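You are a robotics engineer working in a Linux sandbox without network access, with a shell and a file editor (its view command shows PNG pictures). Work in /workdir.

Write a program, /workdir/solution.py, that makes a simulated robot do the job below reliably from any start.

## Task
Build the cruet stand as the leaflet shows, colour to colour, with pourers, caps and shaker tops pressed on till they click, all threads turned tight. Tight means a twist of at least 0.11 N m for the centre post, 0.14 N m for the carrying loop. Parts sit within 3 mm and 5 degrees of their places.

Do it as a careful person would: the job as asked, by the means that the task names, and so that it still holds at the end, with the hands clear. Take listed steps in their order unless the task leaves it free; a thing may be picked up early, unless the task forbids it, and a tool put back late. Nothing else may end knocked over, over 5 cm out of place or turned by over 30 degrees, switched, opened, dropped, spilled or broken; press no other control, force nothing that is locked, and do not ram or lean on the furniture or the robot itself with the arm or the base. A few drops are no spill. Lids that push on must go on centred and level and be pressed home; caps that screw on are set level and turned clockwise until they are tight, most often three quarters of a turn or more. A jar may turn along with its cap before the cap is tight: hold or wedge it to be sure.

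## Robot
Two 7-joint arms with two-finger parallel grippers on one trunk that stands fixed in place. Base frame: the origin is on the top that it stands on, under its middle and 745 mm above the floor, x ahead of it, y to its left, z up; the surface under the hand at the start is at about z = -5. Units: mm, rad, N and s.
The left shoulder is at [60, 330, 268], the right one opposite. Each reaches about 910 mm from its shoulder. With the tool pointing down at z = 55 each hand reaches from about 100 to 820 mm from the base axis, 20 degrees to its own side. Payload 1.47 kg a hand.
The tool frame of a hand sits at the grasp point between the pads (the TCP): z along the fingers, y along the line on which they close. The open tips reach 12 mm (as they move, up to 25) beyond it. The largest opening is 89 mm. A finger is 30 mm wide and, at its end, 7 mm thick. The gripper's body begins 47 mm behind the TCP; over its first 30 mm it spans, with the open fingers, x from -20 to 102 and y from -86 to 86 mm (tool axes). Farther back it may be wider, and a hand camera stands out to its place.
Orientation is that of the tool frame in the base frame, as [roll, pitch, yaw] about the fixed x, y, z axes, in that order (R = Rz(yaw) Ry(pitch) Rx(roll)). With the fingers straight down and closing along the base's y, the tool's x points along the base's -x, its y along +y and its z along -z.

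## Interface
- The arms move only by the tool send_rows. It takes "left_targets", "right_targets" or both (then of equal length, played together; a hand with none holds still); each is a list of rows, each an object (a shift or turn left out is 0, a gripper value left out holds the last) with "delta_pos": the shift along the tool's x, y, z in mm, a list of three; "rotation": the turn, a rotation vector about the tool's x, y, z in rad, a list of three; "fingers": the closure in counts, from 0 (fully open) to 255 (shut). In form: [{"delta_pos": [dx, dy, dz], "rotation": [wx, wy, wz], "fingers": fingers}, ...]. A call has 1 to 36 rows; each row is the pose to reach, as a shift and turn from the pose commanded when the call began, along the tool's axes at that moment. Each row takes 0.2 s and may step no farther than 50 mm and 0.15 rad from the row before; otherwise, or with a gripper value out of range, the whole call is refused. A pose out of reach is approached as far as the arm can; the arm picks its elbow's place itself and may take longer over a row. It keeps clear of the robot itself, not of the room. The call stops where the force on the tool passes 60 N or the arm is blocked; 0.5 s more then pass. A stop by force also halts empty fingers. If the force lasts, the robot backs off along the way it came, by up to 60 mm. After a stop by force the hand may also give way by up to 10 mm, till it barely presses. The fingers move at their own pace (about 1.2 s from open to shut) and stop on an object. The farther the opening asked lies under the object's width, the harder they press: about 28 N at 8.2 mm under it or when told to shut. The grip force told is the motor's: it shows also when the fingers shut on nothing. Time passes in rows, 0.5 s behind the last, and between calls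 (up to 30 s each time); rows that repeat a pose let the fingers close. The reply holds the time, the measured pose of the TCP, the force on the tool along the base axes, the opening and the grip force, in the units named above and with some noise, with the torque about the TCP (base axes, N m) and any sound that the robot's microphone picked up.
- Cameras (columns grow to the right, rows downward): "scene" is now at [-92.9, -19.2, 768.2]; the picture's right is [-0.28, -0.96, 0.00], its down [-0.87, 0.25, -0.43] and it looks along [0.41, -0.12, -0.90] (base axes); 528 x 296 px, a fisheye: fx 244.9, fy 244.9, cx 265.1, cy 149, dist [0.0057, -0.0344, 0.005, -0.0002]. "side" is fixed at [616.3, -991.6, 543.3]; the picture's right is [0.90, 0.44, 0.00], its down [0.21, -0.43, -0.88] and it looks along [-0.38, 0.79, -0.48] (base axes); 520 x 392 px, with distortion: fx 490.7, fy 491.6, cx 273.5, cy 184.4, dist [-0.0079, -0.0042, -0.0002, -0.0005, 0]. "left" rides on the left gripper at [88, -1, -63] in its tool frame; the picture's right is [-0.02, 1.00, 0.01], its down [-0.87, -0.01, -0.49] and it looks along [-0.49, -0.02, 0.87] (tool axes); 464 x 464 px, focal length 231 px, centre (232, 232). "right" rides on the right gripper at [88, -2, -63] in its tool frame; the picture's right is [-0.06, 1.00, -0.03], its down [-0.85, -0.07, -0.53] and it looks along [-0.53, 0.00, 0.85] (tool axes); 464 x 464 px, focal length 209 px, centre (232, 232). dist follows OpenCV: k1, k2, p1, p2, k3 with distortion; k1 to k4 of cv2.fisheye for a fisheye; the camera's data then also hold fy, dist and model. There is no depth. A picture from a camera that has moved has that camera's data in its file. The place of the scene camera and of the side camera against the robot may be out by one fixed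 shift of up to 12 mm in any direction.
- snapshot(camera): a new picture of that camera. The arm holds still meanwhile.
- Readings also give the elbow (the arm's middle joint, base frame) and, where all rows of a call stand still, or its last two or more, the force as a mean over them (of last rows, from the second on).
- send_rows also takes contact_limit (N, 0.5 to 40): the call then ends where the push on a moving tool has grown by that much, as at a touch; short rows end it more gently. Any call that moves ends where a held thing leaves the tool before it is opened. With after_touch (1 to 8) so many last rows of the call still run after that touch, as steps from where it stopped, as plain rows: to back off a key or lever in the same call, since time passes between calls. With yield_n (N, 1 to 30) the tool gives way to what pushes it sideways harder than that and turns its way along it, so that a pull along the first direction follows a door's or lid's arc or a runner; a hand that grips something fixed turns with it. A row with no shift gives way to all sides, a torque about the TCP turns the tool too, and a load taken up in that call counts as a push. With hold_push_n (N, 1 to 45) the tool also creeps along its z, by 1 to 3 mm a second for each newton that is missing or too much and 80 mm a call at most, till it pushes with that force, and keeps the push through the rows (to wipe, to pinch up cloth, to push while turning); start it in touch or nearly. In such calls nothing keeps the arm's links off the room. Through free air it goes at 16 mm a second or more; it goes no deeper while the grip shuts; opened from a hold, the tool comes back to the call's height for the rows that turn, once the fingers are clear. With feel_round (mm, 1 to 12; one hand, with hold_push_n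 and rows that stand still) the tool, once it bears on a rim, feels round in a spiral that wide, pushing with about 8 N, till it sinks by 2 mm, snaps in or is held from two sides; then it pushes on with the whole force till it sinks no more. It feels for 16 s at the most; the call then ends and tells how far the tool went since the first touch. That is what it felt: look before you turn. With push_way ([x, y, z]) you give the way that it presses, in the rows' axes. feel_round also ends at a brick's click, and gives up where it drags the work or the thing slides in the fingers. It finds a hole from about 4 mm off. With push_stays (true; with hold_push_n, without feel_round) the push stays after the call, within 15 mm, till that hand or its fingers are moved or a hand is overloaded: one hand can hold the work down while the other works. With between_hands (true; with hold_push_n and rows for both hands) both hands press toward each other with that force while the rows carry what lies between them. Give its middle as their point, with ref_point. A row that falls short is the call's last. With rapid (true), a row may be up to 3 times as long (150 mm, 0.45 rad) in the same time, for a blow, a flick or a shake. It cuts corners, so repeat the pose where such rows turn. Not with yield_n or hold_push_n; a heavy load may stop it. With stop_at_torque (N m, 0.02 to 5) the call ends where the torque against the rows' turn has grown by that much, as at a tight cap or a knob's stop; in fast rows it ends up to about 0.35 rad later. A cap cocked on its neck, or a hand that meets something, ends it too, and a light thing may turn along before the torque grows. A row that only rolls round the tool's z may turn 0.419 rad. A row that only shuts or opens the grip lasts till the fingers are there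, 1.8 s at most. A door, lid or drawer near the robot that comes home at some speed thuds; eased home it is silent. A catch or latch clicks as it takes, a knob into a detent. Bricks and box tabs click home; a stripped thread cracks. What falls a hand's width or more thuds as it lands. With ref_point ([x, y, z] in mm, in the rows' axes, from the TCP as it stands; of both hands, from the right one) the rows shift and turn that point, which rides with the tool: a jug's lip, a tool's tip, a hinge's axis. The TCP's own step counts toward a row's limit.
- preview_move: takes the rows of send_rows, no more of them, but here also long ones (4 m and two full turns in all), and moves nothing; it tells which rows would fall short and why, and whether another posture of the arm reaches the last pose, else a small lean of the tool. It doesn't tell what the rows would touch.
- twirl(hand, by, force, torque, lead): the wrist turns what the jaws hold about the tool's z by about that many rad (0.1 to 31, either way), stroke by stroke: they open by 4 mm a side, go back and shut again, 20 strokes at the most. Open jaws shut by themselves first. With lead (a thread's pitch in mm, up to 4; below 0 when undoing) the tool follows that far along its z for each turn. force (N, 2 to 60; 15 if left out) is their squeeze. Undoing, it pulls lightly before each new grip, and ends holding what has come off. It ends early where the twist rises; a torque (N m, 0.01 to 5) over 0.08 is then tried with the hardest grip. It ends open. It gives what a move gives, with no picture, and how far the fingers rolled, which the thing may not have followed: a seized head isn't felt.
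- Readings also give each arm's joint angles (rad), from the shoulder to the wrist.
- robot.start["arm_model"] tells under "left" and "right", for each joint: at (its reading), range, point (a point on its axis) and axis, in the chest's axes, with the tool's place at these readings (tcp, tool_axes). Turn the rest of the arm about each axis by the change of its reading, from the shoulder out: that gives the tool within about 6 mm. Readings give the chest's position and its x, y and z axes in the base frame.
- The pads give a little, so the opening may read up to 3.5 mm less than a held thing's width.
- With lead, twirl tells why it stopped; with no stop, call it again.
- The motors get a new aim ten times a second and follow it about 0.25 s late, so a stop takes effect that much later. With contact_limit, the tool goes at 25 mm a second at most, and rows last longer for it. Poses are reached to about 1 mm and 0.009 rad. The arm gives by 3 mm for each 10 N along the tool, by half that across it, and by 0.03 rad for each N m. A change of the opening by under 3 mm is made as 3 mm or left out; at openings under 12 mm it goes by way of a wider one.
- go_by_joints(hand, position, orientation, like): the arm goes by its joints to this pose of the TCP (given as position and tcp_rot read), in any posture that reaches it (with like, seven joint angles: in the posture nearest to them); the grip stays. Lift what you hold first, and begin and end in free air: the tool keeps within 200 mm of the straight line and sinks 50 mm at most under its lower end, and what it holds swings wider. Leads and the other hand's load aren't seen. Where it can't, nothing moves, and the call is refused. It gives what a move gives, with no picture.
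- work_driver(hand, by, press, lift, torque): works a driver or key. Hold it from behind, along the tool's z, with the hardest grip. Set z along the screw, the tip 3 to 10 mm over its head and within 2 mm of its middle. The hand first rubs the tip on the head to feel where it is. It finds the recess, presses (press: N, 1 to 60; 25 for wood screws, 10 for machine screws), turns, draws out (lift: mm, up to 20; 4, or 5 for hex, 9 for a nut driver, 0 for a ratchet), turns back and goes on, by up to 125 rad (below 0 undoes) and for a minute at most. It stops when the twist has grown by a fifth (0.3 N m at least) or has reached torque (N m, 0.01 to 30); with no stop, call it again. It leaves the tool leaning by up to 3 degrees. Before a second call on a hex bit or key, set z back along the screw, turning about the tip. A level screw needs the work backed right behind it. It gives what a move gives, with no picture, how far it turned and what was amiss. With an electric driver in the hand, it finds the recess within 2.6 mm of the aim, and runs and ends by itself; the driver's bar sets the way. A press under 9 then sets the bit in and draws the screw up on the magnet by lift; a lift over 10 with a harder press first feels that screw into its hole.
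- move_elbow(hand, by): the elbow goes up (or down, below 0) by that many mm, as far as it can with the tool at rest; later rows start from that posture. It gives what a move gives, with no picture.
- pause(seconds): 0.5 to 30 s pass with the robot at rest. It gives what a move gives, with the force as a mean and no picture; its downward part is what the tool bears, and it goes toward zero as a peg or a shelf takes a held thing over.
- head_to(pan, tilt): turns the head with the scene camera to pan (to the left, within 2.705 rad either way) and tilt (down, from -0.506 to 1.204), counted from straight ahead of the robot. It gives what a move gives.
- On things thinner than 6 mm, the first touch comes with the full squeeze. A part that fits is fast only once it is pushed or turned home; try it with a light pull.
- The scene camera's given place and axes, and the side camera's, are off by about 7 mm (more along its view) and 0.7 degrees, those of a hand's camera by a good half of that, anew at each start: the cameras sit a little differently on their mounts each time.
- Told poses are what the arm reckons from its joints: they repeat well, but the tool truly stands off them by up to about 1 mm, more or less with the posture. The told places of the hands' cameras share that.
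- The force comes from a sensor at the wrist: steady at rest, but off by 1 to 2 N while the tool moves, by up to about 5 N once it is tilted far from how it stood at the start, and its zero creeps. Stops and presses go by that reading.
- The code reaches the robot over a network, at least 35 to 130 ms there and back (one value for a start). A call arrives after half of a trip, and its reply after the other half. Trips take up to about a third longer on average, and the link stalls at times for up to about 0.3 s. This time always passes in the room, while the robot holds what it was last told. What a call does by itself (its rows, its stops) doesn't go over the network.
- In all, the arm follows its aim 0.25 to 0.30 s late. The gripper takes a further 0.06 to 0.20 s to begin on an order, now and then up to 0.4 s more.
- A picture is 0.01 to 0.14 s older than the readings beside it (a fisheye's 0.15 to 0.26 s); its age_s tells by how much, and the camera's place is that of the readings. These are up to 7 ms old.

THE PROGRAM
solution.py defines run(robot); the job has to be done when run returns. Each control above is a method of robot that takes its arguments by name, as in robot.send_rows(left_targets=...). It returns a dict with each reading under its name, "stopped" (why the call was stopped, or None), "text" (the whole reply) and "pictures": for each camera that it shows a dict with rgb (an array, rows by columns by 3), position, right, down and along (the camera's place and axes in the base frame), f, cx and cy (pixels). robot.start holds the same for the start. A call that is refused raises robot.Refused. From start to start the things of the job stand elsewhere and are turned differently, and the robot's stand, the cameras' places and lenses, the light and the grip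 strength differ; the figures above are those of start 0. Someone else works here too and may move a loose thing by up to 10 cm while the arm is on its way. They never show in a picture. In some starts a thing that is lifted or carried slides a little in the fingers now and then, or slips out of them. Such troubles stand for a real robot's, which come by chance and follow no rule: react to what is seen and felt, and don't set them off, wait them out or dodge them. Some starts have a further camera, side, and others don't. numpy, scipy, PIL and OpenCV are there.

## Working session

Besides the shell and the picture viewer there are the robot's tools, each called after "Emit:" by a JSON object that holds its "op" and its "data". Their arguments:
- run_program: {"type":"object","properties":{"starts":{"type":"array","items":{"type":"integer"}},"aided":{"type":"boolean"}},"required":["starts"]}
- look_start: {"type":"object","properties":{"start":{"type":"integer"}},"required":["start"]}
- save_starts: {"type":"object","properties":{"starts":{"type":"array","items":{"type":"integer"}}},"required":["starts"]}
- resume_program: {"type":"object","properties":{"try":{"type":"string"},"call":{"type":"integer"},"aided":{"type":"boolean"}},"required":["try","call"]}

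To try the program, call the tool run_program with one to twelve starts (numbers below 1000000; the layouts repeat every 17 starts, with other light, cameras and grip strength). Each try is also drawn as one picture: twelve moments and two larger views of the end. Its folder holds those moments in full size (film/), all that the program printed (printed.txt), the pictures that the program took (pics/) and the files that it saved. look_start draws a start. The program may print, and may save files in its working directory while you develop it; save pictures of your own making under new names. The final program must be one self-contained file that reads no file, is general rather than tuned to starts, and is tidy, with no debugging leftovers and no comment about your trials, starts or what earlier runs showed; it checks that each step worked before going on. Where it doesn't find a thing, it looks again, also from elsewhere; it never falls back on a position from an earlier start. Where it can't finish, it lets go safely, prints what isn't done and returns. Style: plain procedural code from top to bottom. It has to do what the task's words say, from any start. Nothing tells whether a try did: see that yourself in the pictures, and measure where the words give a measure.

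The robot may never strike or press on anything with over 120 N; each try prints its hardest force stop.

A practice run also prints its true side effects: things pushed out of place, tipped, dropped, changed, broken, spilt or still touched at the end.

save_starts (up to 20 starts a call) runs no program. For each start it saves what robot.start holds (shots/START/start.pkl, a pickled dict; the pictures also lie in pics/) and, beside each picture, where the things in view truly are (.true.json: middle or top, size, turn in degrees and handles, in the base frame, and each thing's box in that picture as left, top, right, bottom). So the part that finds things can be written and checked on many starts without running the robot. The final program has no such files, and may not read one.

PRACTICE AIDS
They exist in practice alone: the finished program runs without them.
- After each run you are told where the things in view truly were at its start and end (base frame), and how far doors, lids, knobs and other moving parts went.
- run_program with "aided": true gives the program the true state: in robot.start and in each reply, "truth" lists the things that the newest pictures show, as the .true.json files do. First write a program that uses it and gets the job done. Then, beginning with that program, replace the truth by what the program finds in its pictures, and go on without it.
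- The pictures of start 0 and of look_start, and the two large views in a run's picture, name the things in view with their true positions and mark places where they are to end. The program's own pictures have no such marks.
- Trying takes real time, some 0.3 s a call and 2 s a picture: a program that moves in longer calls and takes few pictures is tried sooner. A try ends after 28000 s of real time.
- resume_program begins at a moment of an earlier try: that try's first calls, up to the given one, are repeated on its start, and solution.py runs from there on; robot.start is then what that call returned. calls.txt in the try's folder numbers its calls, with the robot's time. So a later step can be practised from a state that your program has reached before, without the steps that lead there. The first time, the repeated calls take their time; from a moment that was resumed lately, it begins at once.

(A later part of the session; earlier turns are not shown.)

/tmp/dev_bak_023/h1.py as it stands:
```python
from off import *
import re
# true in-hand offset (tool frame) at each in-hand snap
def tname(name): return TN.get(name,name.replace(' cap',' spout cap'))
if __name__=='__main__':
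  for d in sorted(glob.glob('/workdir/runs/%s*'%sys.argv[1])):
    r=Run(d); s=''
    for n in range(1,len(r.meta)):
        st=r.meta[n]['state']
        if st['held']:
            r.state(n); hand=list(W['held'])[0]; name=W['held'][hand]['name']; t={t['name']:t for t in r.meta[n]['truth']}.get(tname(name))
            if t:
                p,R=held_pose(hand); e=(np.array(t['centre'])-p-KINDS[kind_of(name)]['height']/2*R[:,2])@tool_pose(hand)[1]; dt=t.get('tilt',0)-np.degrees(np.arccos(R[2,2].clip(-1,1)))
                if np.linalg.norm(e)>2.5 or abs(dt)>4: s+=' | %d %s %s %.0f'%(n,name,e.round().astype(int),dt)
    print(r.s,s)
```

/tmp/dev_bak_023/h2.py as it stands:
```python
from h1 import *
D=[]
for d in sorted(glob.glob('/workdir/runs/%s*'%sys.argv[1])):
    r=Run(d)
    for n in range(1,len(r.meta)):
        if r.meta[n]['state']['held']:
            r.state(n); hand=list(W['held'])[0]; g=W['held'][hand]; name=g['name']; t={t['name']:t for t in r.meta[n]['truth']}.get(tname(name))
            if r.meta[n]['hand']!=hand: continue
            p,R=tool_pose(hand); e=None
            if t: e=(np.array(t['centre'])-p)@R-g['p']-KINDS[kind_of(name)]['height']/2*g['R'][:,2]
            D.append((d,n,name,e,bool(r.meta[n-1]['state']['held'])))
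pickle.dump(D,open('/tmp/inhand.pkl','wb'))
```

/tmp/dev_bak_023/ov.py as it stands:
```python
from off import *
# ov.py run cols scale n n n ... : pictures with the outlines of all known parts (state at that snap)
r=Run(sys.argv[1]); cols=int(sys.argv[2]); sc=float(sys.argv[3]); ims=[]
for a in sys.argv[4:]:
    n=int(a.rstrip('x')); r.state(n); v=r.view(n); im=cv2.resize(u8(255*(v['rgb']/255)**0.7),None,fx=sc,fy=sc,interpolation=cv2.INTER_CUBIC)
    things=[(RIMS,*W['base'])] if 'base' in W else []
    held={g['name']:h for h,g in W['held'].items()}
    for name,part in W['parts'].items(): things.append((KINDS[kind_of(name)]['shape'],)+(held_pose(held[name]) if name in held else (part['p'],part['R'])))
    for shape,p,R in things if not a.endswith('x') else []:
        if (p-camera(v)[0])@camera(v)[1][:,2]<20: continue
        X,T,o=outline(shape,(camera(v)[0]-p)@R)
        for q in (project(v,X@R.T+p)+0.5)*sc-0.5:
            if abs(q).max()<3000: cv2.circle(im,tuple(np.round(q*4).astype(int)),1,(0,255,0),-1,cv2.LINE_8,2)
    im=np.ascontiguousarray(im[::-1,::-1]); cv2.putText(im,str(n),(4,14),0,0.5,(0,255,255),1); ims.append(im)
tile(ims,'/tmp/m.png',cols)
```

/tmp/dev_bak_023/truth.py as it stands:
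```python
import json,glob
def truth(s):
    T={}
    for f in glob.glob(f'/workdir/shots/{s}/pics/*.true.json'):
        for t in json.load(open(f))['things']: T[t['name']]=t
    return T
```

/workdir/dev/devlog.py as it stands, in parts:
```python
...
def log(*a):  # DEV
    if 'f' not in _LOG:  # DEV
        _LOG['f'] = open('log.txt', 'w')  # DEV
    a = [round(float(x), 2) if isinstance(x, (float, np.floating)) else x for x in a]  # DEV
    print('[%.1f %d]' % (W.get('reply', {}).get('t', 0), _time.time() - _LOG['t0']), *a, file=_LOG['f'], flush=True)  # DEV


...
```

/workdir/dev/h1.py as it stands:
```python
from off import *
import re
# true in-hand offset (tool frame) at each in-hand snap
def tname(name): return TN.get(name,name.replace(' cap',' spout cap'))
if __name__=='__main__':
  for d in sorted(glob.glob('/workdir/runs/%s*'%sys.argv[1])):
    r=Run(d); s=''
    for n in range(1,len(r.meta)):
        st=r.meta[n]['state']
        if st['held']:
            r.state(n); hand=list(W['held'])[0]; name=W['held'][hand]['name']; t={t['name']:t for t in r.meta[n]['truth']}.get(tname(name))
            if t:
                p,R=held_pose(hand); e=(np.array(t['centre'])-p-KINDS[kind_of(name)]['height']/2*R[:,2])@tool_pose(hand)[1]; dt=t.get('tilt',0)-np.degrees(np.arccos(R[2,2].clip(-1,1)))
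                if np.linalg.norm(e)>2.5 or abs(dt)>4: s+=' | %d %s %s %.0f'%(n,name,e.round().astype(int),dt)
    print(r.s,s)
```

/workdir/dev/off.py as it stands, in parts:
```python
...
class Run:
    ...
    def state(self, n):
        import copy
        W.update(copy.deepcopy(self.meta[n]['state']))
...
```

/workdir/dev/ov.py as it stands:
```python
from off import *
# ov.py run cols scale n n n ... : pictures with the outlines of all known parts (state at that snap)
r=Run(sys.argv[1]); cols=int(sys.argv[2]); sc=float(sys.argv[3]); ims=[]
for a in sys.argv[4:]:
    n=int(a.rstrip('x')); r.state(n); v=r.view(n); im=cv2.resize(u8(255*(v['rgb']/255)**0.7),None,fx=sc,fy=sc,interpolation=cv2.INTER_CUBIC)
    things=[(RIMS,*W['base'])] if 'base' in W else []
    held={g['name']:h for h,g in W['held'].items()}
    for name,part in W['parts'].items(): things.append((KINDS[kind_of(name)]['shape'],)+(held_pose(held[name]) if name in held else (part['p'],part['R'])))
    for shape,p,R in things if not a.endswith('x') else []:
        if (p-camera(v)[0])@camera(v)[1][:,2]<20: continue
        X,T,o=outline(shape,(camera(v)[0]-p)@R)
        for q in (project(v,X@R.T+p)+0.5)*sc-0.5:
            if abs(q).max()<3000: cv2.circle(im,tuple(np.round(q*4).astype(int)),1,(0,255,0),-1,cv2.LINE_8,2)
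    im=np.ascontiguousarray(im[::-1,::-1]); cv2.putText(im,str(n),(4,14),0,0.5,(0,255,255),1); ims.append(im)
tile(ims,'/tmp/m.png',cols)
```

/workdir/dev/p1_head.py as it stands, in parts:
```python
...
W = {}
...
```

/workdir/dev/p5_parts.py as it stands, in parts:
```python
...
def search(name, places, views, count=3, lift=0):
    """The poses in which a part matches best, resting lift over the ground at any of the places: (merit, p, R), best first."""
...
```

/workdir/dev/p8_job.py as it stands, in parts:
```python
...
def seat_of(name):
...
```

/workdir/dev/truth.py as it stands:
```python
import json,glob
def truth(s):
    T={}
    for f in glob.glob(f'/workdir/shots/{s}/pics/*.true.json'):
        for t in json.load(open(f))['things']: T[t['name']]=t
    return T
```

View /tmp/m.png

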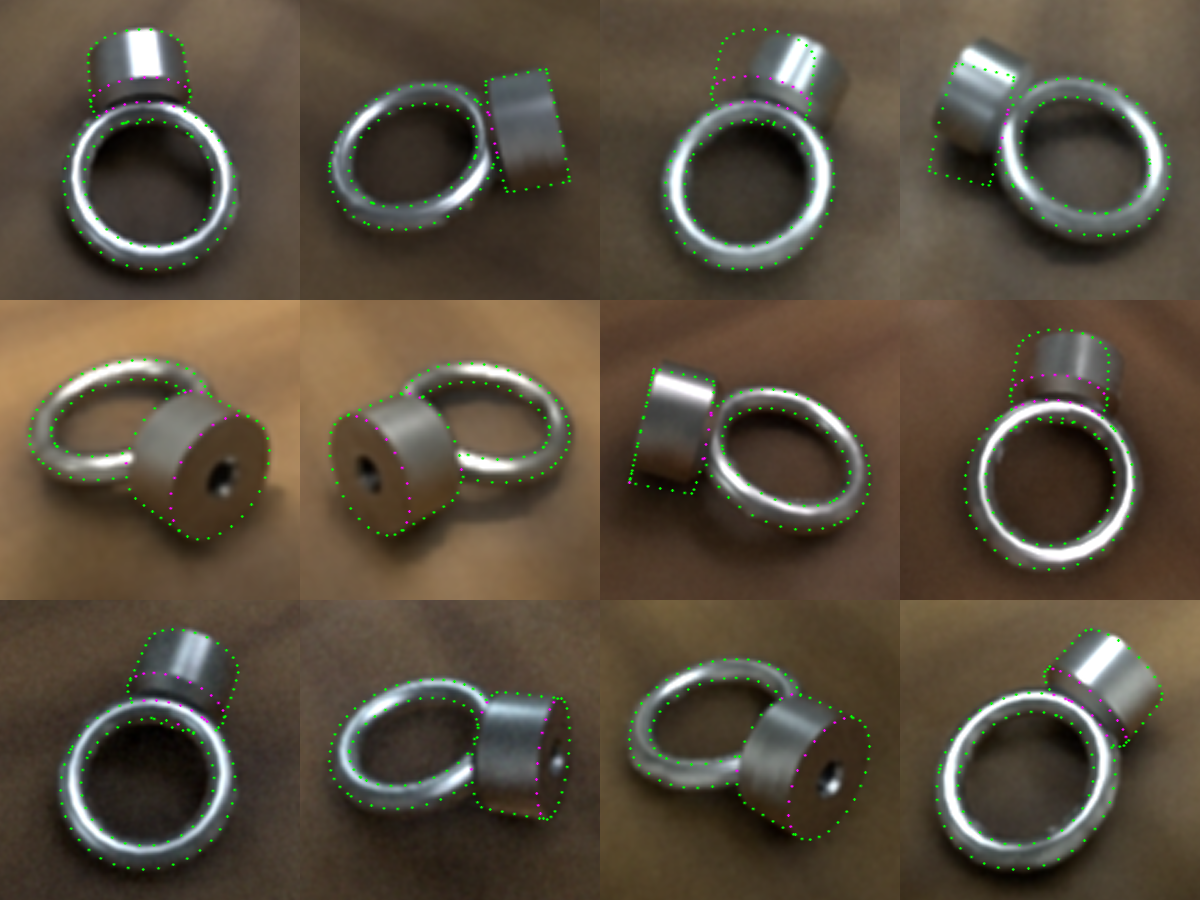

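```bash
cd /workdir/dev; python h2.py cap 025; echo; python h2.py pourer 025; echo; awk '/== black cap 1/,/== black cap 2/' ../runs/025_start44/log.txt | tail -n +14 | cut -c1-190 | head -60
```

```text
 025_start42 125 black cap H 2.0 e [ 0.2 -0.7  0.7] tilt 2 host [-0.1 -0.8] w 18.5 lean 45 p 0.62 *snap I 0.63 
 025_start42 136 blue cap H -1.0 e [ 0.2 -0.2  1.3] tilt 2 host [-2.4 -0.8] w 18.9 lean 45 p 0.38 *snap I 0.64 
 025_start42 143 red cap H -0.5 e [ 0.8  0.2 -0. ] tilt 0 host [ 0.5 -2.2] w 18.9 lean 45 p 0.94 PRESS *snap I 0.62 
 025_start44 134 black cap H 2.0 e [ 0.  -0.3  0.7] tilt 1 host [0.2 0.3] w 18.5 lean 75 p 3.38 PRESS *thud I 0.34 
 025_start44 158 black cap H -0.5 e [ 0.2 -0.   0.2] tilt 0 host [-0.9 -1.3] w 18.5 lean 45 p 17.82 p 17.02 p 21.42 p 2.62 I 0.22 
 025_start44 177 black cap H 0.0 e [-0.1 -0.7 -0.1] tilt 0 host [1.5 1.1] w 18.5 lean 45 p 1.05 *snap I 0.52 
 025_start44 186 blue cap H -0.5 e [ 0.4 -0.4  0.6] tilt 0 host [1.8 0.4] w 18.5 lean 60 p 2.88 PRESS *snap I 0.69 
 025_start44 193 red cap H 0.0 e [-0.6 -0.2  0.3] tilt 1 host [0.2 0.4] w 18.5 lean 60 p 3.73 PRESS *snap I 0.63 
 025_start46 137 black cap H 2.5 e [-0.9  0.1  0.8] tilt 0 host [ 0.5 -0. ] w 18.8 lean 60 p 2.95 *snap I 0.6 
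 025_start46 144 blue cap H 0.0 e [-1.  -0.6 -0.1] tilt 0 host [0.6 0.2] w 18.4 lean 45 p 1.65 *snap I 0.66 
 025_start46 151 red cap H 0.5 e [-0.9  0.1 -0.3] tilt 2 host [-0.7 -0.9] w 18.4 lean 45 p 1.89 *snap I 0.64 

 025_start42 96 black pourer H 0.5 e [ 0.1 -0.5  0.5] tilt 3 host [0.6 0. ] w 24.4 lean 90 p -0.1 *snap I 0.63 
 025_start42 102 blue pourer H -0.5 e [ 1.1  0.7 -0.9] tilt 1 host [-1.1 -0.1] w 24.4 lean 45 p 0.64 *snap I 0.58 
 025_start42 108 red pourer H 1.5 e [-0.2 -0.3 -1.1] tilt 3 host [-1.3  0.2] w 24.4 lean 90 p 1.07 *snap I 0.66 
 025_start44 112 black pourer H 0.5 e [-0.3 -0.2 -0.1] tilt 1 host [-0.2  0.7] w 24.4 lean 45 p 0.35 *snap I 0.59 
 025_start44 118 blue pourer H -0.5 e [-0.6  0.8  0.1] tilt 3 host [1.1 0.5] w 24.9 lean 45 *snap p -0.39 I 0.6 
 025_start44 124 red pourer H -0.5 e [ 0.3  0.4 -0.6] tilt 2 host [ 0.5 -0.6] w 24.4 lean 90 p 8.22 *snap I 0.64 
 025_start46 109 black pourer H 0.0 e [-0.3  0.1  0.5] tilt 4 host [-0.3 -0.9] w 24.4 lean 45 p 1.49 *snap I 0.52 
 025_start46 118 blue pourer H -0.5 e [-0.1  0.4  0.5] tilt 3 host [ 0.5 -1.2] w 24.4 lean 45 p 0.4 *snap I 0.63 
 025_start46 124 red pourer H 0.5 e [-1.2 -0.2 -1.1] tilt 2 host [0.6 1. ] w 25.2 lean 45 p 1.88 PRESS *snap I 0.59 
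[1061.6 1193]    . right [ 290.8 -488.5  449.9] e [-0.27 -0.29 -0.1 ] F [ 0.4 -0.3  0.2] T [ 0.04  0.06 -0.02] w 30.8 0.0
[1063.4 1196]    . left [339.4 329.6 450. ] e [-0.62 -0.24 -0.  ] F [ 0.7  0.  -0.8] T [0.01 0.13 0.  ] w 88.4 0.1
[1065.0 1197]    . right [ 476.1 -205.5  286.2] e [-0.05  0.48 -0.07] F [-0.2  0.2  1.2] T [ 0.03 -0.02 -0.01] w 30.8 0.1
[1066.7 1198]    . right [193.4 124.9  66.6] e [-0.18 -0.12 -0.26] F [ 0.6 -0.3  0.1] T [ 0.05  0.1  -0.01] w 30.8 0.1
[1066.7 1199]    snap 133 right
[1066.7 1199] still there black cap 0.62
[1069.0 1200]    . right [202.4 123.4  33.3] e [-0.1   0.11  0.24] F [ 0.5 -0.2  0.3] T [ 0.04  0.07 -0.02] w 30.8 0.0
[1070.4 1202]    . right [202.5 123.2  33.2] e [-0.   -0.09  0.14] F [ 0.4 -0.3  0.3] T [ 0.04  0.07 -0.02] w 18.5 28.3
[1071.5 1203]    . right [202.5 123.3  73.5] e [-0.    0.01  0.44] F [0.6 0.  0.2] T [ 0.02  0.11 -0.02] w 18.5 27.6
[1074.7 1208]    . right [312.9 -38.5 379.7] e [ 0.05 -0.4  -0.3 ] F [ 0.5 -0.3  0.1] T [ 0.04  0.09 -0.02] w 18.5 27.8
[1076.0 1210]    . right [315.5 -59.8 302.9] e [ 0.4  -0.4  -0.66] F [-0.4  0.5  1.5] T [ 0.   -0.08  0.02] w 18.5 27.2
[1077.4 1211]    . right [316.5 -84.  245.7] e [-0.37 -0.17 -0.03] F [-0.5  1.2  2.3] T [ 0.1  -0.1   0.04] w 18.5 28.4
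[1078.8 1213]    . right [ 321.4 -103.4  204.6] e [-0.34  0.14  0.23] F [-0.4  1.8  2.9] T [ 0.25 -0.02  0.01] w 18.5 28.5
[1080.2 1215]    . right [ 330.8 -110.8  178. ] e [ 0.37  0.01 -0.32] F [0.2 2.  3.2] T [ 0.41  0.1  -0.14] w 18.5 27.8
[1080.2 1215]    snap 134 right
[1080.2 1215] in hand black cap 2.0 0.47
[1081.1 1216]    . right [ 330.7 -110.8  178.1] e [ 0.27  0.01 -0.22] F [0.2 2.1 3.3] T [ 0.42  0.1  -0.14] w 18.5 27.9
[1084.2 1221]    . right [ 330.6 -110.5  147.7] e [0.17 0.31 9.38] F [0.1 1.9 4.3] T [ 0.4   0.1  -0.15] w 18.5 28.1 stopped in row 13 (right hand): the force on the tool changed by as much 
[1085.3 1224]    . right [ 330.5 -110.6  147.7] e [0.07 0.21 9.38] F [0.1 2.1 4.5] T [ 0.4   0.11 -0.16] w 18.5 27.5 stopped in row 2 (right hand): the force on the tool changed by as much a
[1085.3 1224] poke 0 0 3.38 [0. 0. 0.]
[1086.2 1226]    . right [ 330.4 -110.7  147.6] e [-0.1 -0.1  1.9] F [-0.3  2.9  9.2] T [ 0.32  0.1  -0.17] w 18.5 28.0
[1087.0 1228]    . right [ 330.4 -110.5  147.3] e [ 0.  -0.1  3.6] F [-1.4  1.6 15.3] T [ 0.17  0.11 -0.16] w 18.5 28.0
[1087.8 1230]    . right [ 330.5 -110.5  147.2] e [0.48 0.02 5.5 ] F [-1.8  1.2 18.5] T [ 0.11  0.13 -0.19] w 18.5 28.5
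[1088.6 1232]    . right [ 330.5 -110.4  147.2] e [0.95 0.35 7.5 ] F [-0.1  2.4 23.7] T [ 0.05  0.11 -0.15] w 18.5 28.1
[1089.5 1234]    . right [ 330.5 -110.3  147.1] e [1.   0.37 9.4 ] F [-0.8  2.2 29.6] T [-0.02  0.13 -0.17] w 18.5 28.0
[1090.3 1236]    . right [ 330.5 -110.2  147. ] e [ 1.23  0.45 11.3 ] F [-2.   1.8 35.4] T [-0.12  0.13 -0.16] w 18.5 27.9
[1091.1 1238]    . right [ 330.5 -110.1  146.9] e [ 1.75  0.62 13.2 ] F [-0.5  1.4 40.8] T [-0.21  0.12 -0.17] w 18.5 28.4
[1091.9 1241]    . right [ 330.6 -110.   146.8] e [ 2.   0.9 15.1] F [-1.   0.7 46.5] T [-0.25  0.12 -0.12] w 18.5 27.7
[1092.8 1245]    . right [ 330.5 -109.5  146.6] e [ 2.18  1.75 16.9 ] F [-2.3  1.7 52.9] T [-0.44  0.13 -0.2 ] w 18.5 27.9
[1095.0 1251]    . right [ 331.  -110.   147.4] e [ 2.68  1.25 17.7 ] F [0.5 2.  4.4] T [ 0.4   0.11 -0.13] w 26.4 0.0
[1096.0 1254]    . right [318.  -79.8 139.2] e [ -2.21  -2.08 -16.37] F [0.4 2.2 3.2] T [ 0.4   0.11 -0.16] w 26.4 0.0
[1097.3 1256]    . right [317.3 -79.8 138.3] e [-0.7  0.  -0.9] F [0.2 1.9 3.2] T [ 0.39  0.1  -0.15] w 15.6 28.0
[1098.7 1260]    . right [317.4 -79.8 279. ] e [0.49 0.05 0.91] F [0.2 2.  3.2] T [ 0.4   0.1  -0.13] w 15.6 28.0
[1101.2 1263]    . right [ 337.5 -131.3  209.2] e [ 0.13 -0.21 -0.13] F [ 0.4 -0.2  0.2] T [ 0.04  0.08 -0.01] w 15.6 27.9
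[1104.6 1267]    . right [ 338.  -130.3  170.6] e [0.63 0.79 1.27] F [ 0.7 -0.2  3.1] T [ 0.06  0.08 -0.02] w 15.6 27.9
[1104.6 1267] press touch [ 0.63  0.79 -3.73]
[1105.4 1269]    . right [ 338.  -130.4  170.6] e [0.63 0.69 1.27] F [ 0.8 -0.2  3.1] T [ 0.06  0.09 -0.02] w 15.6 28.2
[1106.3 1271]    . right [ 338.  -130.4  170.4] e [0.63 0.69 3.07] F [0.7 0.1 5.2] T [ 0.1   0.07 -0.02] w 15.6 27.5
[1107.1 1273]    . right [ 339.  -130.1  170.4] e [1.65 0.91 5.07] F [ 0.2 -0.4  8.4] T [ 0.17  0.07 -0.02] w 15.6 27.5
[1107.9 1275]    . right [ 339.2 -128.7  170.1] e [2.   2.36 6.77] F [ 0.3 -0.2 11.5] T [ 0.22  0.07 -0.02] w 15.6 27.3
[1108.7 1277]    . right [ 340.4 -128.7  169.8] e [3.33 2.36 8.47] F [ 0.2  0.  14.4] T [ 0.25  0.05 -0.03] w 15.6 27.3
[1109.6 1278]    . right [ 340.3 -127.9  169.7] e [0.05 0.75 1.9 ] F [ 0.7 -0.2 16.2] T [ 0.3   0.05 -0.02] w 15.6 28.0
[1110.4 1280]    . right [ 341.  -128.   169.7] e [0.77 0.65 3.9 ] F [ 0.7  0.  19.3] T [ 0.33  0.06 -0.03] w 15.6 28.1
[1111.2 1282]    . right [ 342.  -127.4  169.5] e [1.8 1.2 5.7] F [ 1.1  0.1 22.1] T [ 0.39  0.04 -0.02] w 15.6 28.0
[1112.0 1284]    . right [ 343.  -126.1  169.1] e [2.72 2.42 7.3 ] F [ 1.1  0.4 24.7] T [ 0.43  0.   -0.04] w 15.6 28.3
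[1112.9 1286]    . right [ 343.1 -125.8  169. ] e [2.82 2.72 7.2 ] F [ 1.6  1.  24.2] T [ 0.45 -0.01 -0.04] w 15.6 27.9
[1114.3 1290]    . right [ 337.1 -130.2  208.6] e [-3.18 -1.68 -8.2 ] F [ 0.6 -0.4  0.3] T [ 0.05  0.1  -0.01] w 15.6 27.7
[1115.5 1292]    . right [317.4 -96.9 202.4] e [-0.37  0.23 -0.52] F [ 0.4 -0.3  0.5] T [ 0.04  0.06 -0.02] w 15.6 27.9
[1117.3 1295]    . right [317.7 -96.9 202.9] e [-0.07  0.23 -0.02] F [ 0.4 -0.2  0.3] T [ 0.02  0.06 -0.02] w 88.9 0.1 heard: thud
[1117.3 1296]    snap 135 right
[1119.0 1297]    . right [315.5 -59.9 302.8] e [0.17 0.53 0.32] F [-0.2  0.4  1.6] T [ 0.03 -0.06  0.  ] w 88.9 0.0
[1122.0 1299]    . right [ 336.9 -126.   210.5] e [-0.47 -0.16 -0.19] F [-0.2  0.3  1.4] T [ 0.03 -0.04 -0.01] w 88.9 0.0
[1122.0 1299]    snap 136 right
[1122.0 1300] plate 0.51 [-0.67  0.04 30.67] -54.54
[1122.0 1300] INSPECT black cap 0.34 [ 3.3   1.34 -1.01] 0.04 [135, 136]
[1122.0 1300] == black cap 2
```

```bash
cd /workdir/dev && cat > /tmp/a.py <<'E'
import re,glob,numpy as np
for d in sorted(glob.glob('/workdir/runs/025_start4[246]')):
    L=[l for l in open(d+'/log.txt') if '   . ' in l]; P=[]
    for l in L:
        m=re.search(r'\[(\S+) \d+\]\s+\. (\w+) \[(.*?)\] e (\[.*?\]|None) F \[(.*?)\] T \[.*?\] w (\S+) (\S+)(.*)',l)
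        P.append((m[1],np.array(m[3].split(),float),None if m[4]=='None' else np.array(m[4][1:-1].split(),float),np.array(m[5].split(),float),float(m[6]),m[8][:60]))
    for a,b,c in zip(P,P[1:],P[2:]):
        if a[2] is not None and a[2][2]>3 and a[3][2]>7 and (b[4]>a[4]+2 or b[1][2]>a[1][2]+10): print(d[-2:],a[0],a[2],a[3][2],'|',b[2],b[3][2],b[4],'|',c[2],c[3][2],b[5],c[5])
E
python /tmp/a.py; python ov.py 025_start44 3 1 134 135 136 158 159 160
```

```text
42 979.0 [ 0.07 -4.5  15.  ] 33.7 | [ 0.07 -4.4  15.  ] 0.5 32.3 | [ -0.45   4.51 -14.11] 0.6  
42 1023.8 [ 2.02  2.62 10.  ] 26.0 | [ 1.82  2.32 10.  ] -0.5 32.3 | [-2.39 -2.92 -9.44] -0.2  
42 1064.2 [-0.22  0.1   4.3 ] 17.0 | [-0.12 -0.2   4.4 ] 0.2 31.9 | [-0.02 -0.29 -4.48] 0.1  
42 1105.7 [ 0.65 -1.4   6.8 ] 21.7 | [ 0.55 -1.2   6.8 ] 0.6 32.3 | [ -0.79   3.57 -16.29] 0.6  
42 1187.7 [ 1.75 -4.27 17.1 ] 34.5 | [ 1.55 -4.27 17.3 ] 1.2 27.3 | [ -2.38   3.9  -17.3 ] 0.8  
42 1280.5 [ 1.12 -0.75  4.2 ] 35.1 | [ 1.12 -0.65  4.4 ] 1.1 27.3 | [ -4.69   4.4  -20.95] 0.8  
42 1341.0 [ 3.5   0.72 12.4 ] 36.5 | [ 3.5   0.72 12.8 ] 0.0 27.3 | [ -4.64  -1.48 -12.51] 0.0  
42 1362.4 [4.05 1.37 8.6 ] 38.0 | [ -3.35  -1.73 -13.3 ] 0.1 0.0 | [ 0.15 -0.41 -0.25] -0.2  
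42 1405.9 [ 3.2  -1.65 11.5 ] 35.5 | [ 2.8  -1.35 11.8 ] 0.3 27.5 | [ -3.74   1.13 -11.56] 0.0  
42 1446.9 [ 0.4 -1.   6.6] 11.8 | [ 0.3 -0.6  6.6] 0.8 50.4 | [-0.01  1.56 -6.82] 0.4  
44 937.2 [0.43 0.02 4.8 ] 10.0 | [0.53 0.32 4.8 ] -0.3 32.3 | [-1.18 -0.08 -4.51] -0.6  
44 1020.3 [-0.55  3.15  6.1 ] 18.2 | [-0.55  3.15  6.2 ] -2.0 31.9 | [-0.11 -2.63 -6.11] -2.1  
44 1092.8 [ 2.18  1.75 16.9 ] 52.9 | [ 2.68  1.25 17.7 ] 4.4 26.4 | [ -2.21  -2.08 -16.37] 3.2  
44 1112.9 [2.82 2.72 7.2 ] 24.2 | [-3.18 -1.68 -8.2 ] 0.3 15.6 | [-0.37  0.23 -0.52] 0.5  
44 1135.2 [1.47 1.17 3.3 ] 22.9 | [ -2.53  -1.62 -10.2 ] 0.3 0.0 | [-0.22  0.05  0.31] 1.2  
44 1288.0 [ 6.6   2.23 18.7 ] 48.3 | [ 6.7   2.73 19.1 ] 2.3 27.3 | [ -7.69  -3.44 -19.76] 2.6  
44 1423.4 [ 2.43  1.9  11.7 ] 33.1 | [ 2.43  1.9  12.1 ] 2.5 27.5 | [ -2.44  -2.39 -11.73] 2.4  
44 1487.8 [ 3.27  1.83 19.2 ] 49.5 | [ 3.38  1.73 19.8 ] 2.1 26.8 | [ -3.35  -1.67 -19.72] 2.2  
44 1510.2 [2.02 1.38 6.7 ] 36.5 | [ -4.58  -1.52 -15.5 ] 0.5 0.0 | [ 0.32 -0.41 -0.59] 1.2  
44 1563.4 [ 4.93 -1.57 19.  ] 49.6 | [ 4.82 -2.07 19.6 ] -1.7 26.8 | [ -5.81   1.4  -19.93] -1.6  
44 1585.2 [2.78 0.82 6.8 ] 37.5 | [ -4.42  -1.18 -15.7 ] 0.4 0.0 | [ 0.03 -0.1   0.51] 0.2  
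44 1638.9 [0.83 1.22 8.7 ] 23.7 | [0.83 1.22 8.8 ] 0.2 50.4 | [-1.08 -1.75 -8.68] 0.0  
44 1681.6 [ 1.4   2.45 10.7 ] 22.6 | [ 1.3   2.25 10.9 ] 0.6 50.4 | [ -1.41  -3.17 -10.55] 0.8  
46 1007.3 [ 0.52 -1.25  5.7 ] 13.9 | [ 0.42 -0.95  5.6 ] 0.7 32.4 | [-1.24  1.19 -5.98] 0.8  
46 1077.2 [ 1.4  -2.53 13.  ] 25.1 | [ 1.3  -2.53 13.1 ] 0.9 32.4 | [ -1.89   2.67 -13.18] 0.7  
46 1125.6 [ 3.8  0.4 10.9] 27.4 | [ 3.5  0.5 11.4] -0.1 32.4 | [ -3.67   0.73 -11.37] -0.1  
46 1147.5 [1.48 0.65 3.2 ] 31.9 | [1.18 0.65 3.6 ] 1.4 21.6 | [ -6.3  -3.2 -18.6] 0.1  
46 1190.8 [0.5 0.2 6.2] 20.4 | [0.3 0.2 6.3] -0.1 32.0 | [-0.32 -0.75 -5.82] -0.2  
46 1248.7 [ 3.67 -3.15 18.  ] 37.5 | [ 3.77 -2.85 18.5 ] 0.7 26.4 | [ -4.07   2.87 -18.65] 0.9  
46 1299.2 [0.38 0.32 4.2 ] 11.8 | [0.27 0.12 4.2 ] -0.3 27.6 | [-0.71 -0.17 -4.53] -0.2  
46 1346.2 [0.77 0.35 4.5 ] 11.4 | [0.77 0.35 4.5 ] -0.1 27.2 | [-1.04 -1.56 -4.16] -0.4  
46 1449.8 [ 0.85 -0.58  4.5 ] 14.9 | [ 0.55 -0.58  4.5 ] -0.5 26.4 | [-1.11 -0.03 -4.83] -0.6  
46 1490.5 [ 2.63  4.43 11.  ] 24.5 | [ 2.53  4.33 11.4 ] -0.1 50.0 | [ -2.22  -4.42 -11.29] -0.1  
46 1510.4 [ 5.1   3.72 17.9 ] 38.2 | [-0.7  -0.38 -0.1 ] -0.2 0.0 | [ 0.71 -0.27  0.14] -0.6  
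46 1562.0 [ 1.12 -3.2   6.5 ] 23.3 | [ 1.12 -3.1   6.6 ] -0.9 50.4 | [ -1.12   5.27 -16.  ] -1.2  
46 1584.3 [ 1.78 -4.65 12.8 ] 34.0 | [ -0.93   3.25 -11.5 ] -0.9 0.0 | [0.51 0.31 0.  ] -1.0  
```

View /tmp/m.png

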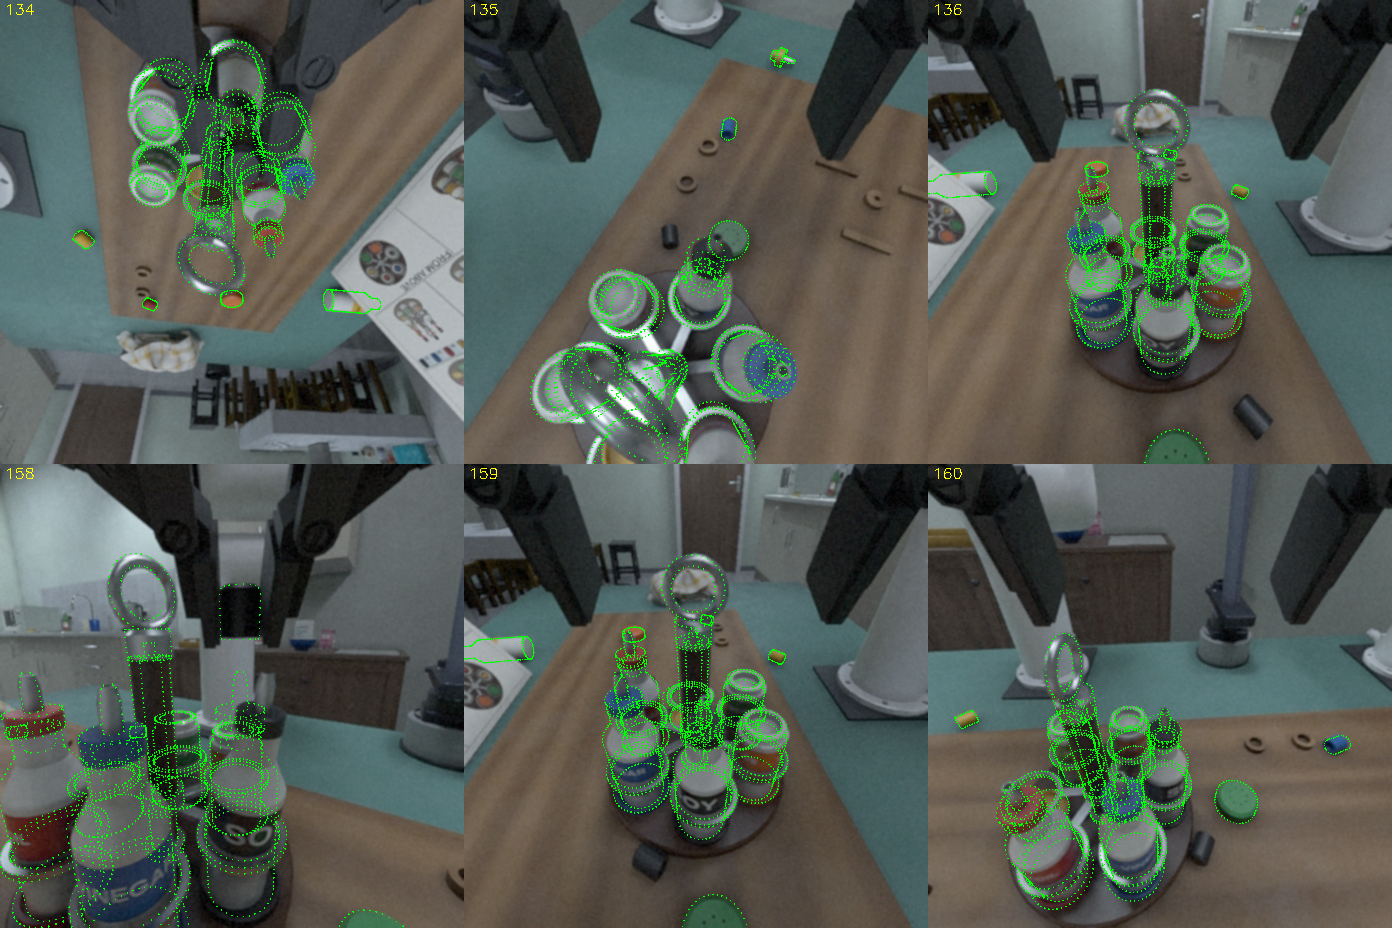

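```bash
cd /workdir/dev && python - <<'E'
import sys; sys.path.insert(0,'/workdir/dev')
from off import *
r=Run('025_start44')
for n in (134,135,136,137,138,139,140,141,157,158,159,160,161,162,177,178):
    r.state(n); print(n,[(t['name'][:4],t['centre'],t.get('tilt'),t['yaw']) for t in r.meta[n]['truth'] if t['name'] in ('soy cruet','ring plate','black pourer')], seat_of('black cap'), W['parts']['black cruet']['R'][:,2])
E
awk '/== black cap 2/,/== black cap 3/' ../runs/025_start44/log.txt | cut -c1-150 | grep -v "e \[.*w 88"
```

```text
134 [('ring', [342.0, -191.0, 55.0], 0, 35.0), ('soy ', [337.0, -131.0, 66.0], 0, 160.0), ('blac', [337.0, -131.0, 126.0], 0, 45.0)] [ 337.37 -131.09  127.07] [ 0. -0.  1.]
135 [('ring', [342.0, -191.0, 55.0], 0, 35.0), ('soy ', [338.0, -129.0, 68.0], 9, 147.0), ('blac', [337.0, -120.0, 127.0], 9, 32.0)] [ 337.37 -131.09  127.07] [ 0. -0.  1.]
136 [('ring', [342.0, -191.0, 55.0], 0, 35.0), ('soy ', [338.0, -129.0, 68.0], 9, 147.0), ('blac', [337.0, -120.0, 127.0], 9, 32.0)] [ 337.37 -131.09  127.07] [ 0. -0.  1.]
137 [('ring', [342.0, -191.0, 55.0], 0, 35.0), ('soy ', [338.0, -129.0, 68.0], 9, 146.0), ('blac', [337.0, -120.0, 127.0], 9, 33.0)] [ 337.22 -131.5   127.07] [ 0. -0.  1.]
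138 [('ring', [342.0, -191.0, 55.0], 0, 35.0), ('soy ', [338.0, -129.0, 68.0], 9, 146.0), ('blac', [337.0, -120.0, 127.0], 9, 33.0)] [ 337.22 -131.5   127.07] [ 0. -0.  1.]
139 [('ring', [342.0, -191.0, 55.0], 0, 35.0), ('soy ', [338.0, -129.0, 68.0], 9, 146.0), ('blac', [337.0, -120.0, 127.0], 9, 33.0)] [ 337.54 -130.95  127.07] [ 0. -0.  1.]
140 [('ring', [342.0, -191.0, 55.0], 0, 35.0), ('soy ', [338.0, -129.0, 68.0], 9, 146.0), ('blac', [337.0, -120.0, 127.0], 9, 33.0)] [ 337.54 -130.95  127.07] [ 0. -0.  1.]
141 [('ring', [342.0, -191.0, 55.0], 0, 35.0), ('soy ', [338.0, -129.0, 68.0], 9, 146.0), ('blac', [337.0, -120.0, 127.0], 9, 33.0)] [ 337.97 -130.56  127.07] [ 0. -0.  1.]
157 [('ring', [342.0, -191.0, 55.0], 0, 35.0), ('soy ', [338.0, -129.0, 68.0], 9, 146.0), ('blac', [337.0, -120.0, 127.0], 9, 33.0)] [ 337.97 -130.56  127.07] [ 0. -0.  1.]
158 [('ring', [342.0, -191.0, 55.0], 0, 35.0), ('soy ', [338.0, -129.0, 68.0], 9, 146.0), ('blac', [337.0, -120.0, 127.0], 9, 33.0)] [ 337.97 -130.56  127.07] [ 0. -0.  1.]
159 [('ring', [341.0, -191.0, 55.0], 0, 35.0), ('soy ', [337.0, -132.0, 66.0], 0, 152.0), ('blac', [337.0, -132.0, 126.0], 0, 40.0)] [ 337.97 -130.56  127.07] [ 0. -0.  1.]
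160 [('ring', [341.0, -191.0, 55.0], 0, 35.0), ('soy ', [337.0, -132.0, 66.0], 0, 152.0), ('blac', [337.0, -132.0, 126.0], 0, 40.0)] [ 337.97 -130.56  127.07] [ 0. -0.  1.]
161 [('ring', [341.0, -191.0, 55.0], 0, 35.0), ('soy ', [337.0, -132.0, 66.0], 0, 152.0), ('blac', [337.0, -132.0, 126.0], 0, 40.0)] [ 337.46 -130.73  127.07] [ 0. -0.  1.]
162 [('ring', [341.0, -191.0, 55.0], 0, 35.0), ('soy ', [337.0, -132.0, 66.0], 0, 152.0), ('blac', [337.0, -132.0, 126.0], 0, 40.0)] [ 337.46 -130.73  127.07] [ 0. -0.  1.]
177 [('ring', [341.0, -191.0, 55.0], 0, 35.0), ('soy ', [337.0, -132.0, 66.0], 0, 152.0), ('blac', [337.0, -132.0, 126.0], 0, 40.0)] [ 337.61 -130.25  127.07] [ 0. -0.  1.]
178 [('ring', [342.0, -191.0, 55.0], 0, 35.0), ('soy ', [337.0, -131.0, 66.0], 0, 152.0), ('blac', [337.0, -131.0, 126.0], 0, 40.0)] [ 337.61 -130.25  127.07] [ 0. -0.  1.]
[1122.0 1300] == black cap 2
[1124.8 1302]    . right [ 336.9 -125.9  210.5] e [-0.47 -0.06 -0.19] F [-0.2  0.4  1.4] T [ 0.02 -0.04 -0.01] w 0.0 22.8
[1126.0 1303]    . right [ 337.5 -131.7  209.5] e [ 0.28 -0.2   0.17] F [ 0.4 -0.3  0.2] T [ 0.03  0.07 -0.01] w 0.0 22.9
[1129.4 1306]    . right [ 337.8 -131.3  170.3] e [0.58 0.2  0.97] F [ 0.5 -0.1  2.3] T [ 0.05  0.08 -0.01] w 0.0 22.6
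[1129.4 1306] press touch [ 0.58  0.2  -4.03]
[1130.2 1307]    . right [ 337.7 -130.8  170.3] e [0.48 0.7  2.97] F [ 0.8 -0.3  5.7] T [ 0.12  0.08 -0.02] w 0.0 22.8
[1131.0 1309]    . right [ 338.4 -130.5  170.1] e [1.11 1.05 4.77] F [ 0.5 -0.3  9.1] T [ 0.14  0.09 -0.03] w 0.0 23.0
[1131.9 1311]    . right [ 339.4 -130.1  169.7] e [2.11 1.5  6.37] F [-0.1 -0.3 10.7] T [ 0.15  0.07 -0.03] w 0.0 22.6
[1132.7 1312]    . right [ 340.1 -129.9  169.7] e [2.96 1.75 8.37] F [ 0.1 -0.3 13.8] T [ 0.19  0.08 -0.04] w 0.0 22.4
[1133.5 1314]    . right [ 340.1 -129.1  169.7] e [ 3.06  2.6  10.37] F [ 0.2 -0.2 16.7] T [ 0.25  0.05 -0.03] w 0.0 22.3
[1134.3 1316]    . right [ 340.6 -128.9  169.5] e [0.57 0.22 1.8 ] F [ 0.5  0.1 19.9] T [ 0.3   0.03 -0.04] w 0.0 22.6
[1135.2 1317]    . right [ 341.5 -127.9  169. ] e [1.47 1.17 3.3 ] F [ 0.4 -0.1 22.9] T [ 0.35  0.05 -0.02] w 0.0 22.5
[1136.6 1320]    . right [ 337.5 -130.7  210.5] e [ -2.53  -1.62 -10.2 ] F [ 0.5 -0.3  0.3] T [ 0.03  0.08 -0.02] w 0.0 23.2
[1137.8 1322]    . right [ 337.  -126.2  211. ] e [-0.22  0.05  0.31] F [-0.4  0.4  1.2] T [ 0.01 -0.06  0.01] w 0.0 22.4
[1139.9 1324]    snap 137 right
[1142.2 1326]    snap 138 right
[1142.2 1326] plate 0.57 [-0.66  0.97 30.75] -54.89
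[1142.2 1326] INSPECT black cap 0.16 [ 3.22 -3.44 -1.49] 0.04 [137, 138]
[1148.0 1331]    snap 139 left
[1152.7 1334]    snap 140 left
[1152.7 1335] plate 0.53 [ 0.02  0.85 30.39] -54.69
[1152.7 1335] INSPECT black cap 0.17 [-0.41 -0.41  0.55] 0.03 [139, 140]
[1152.7 1335] == black cap 3
```

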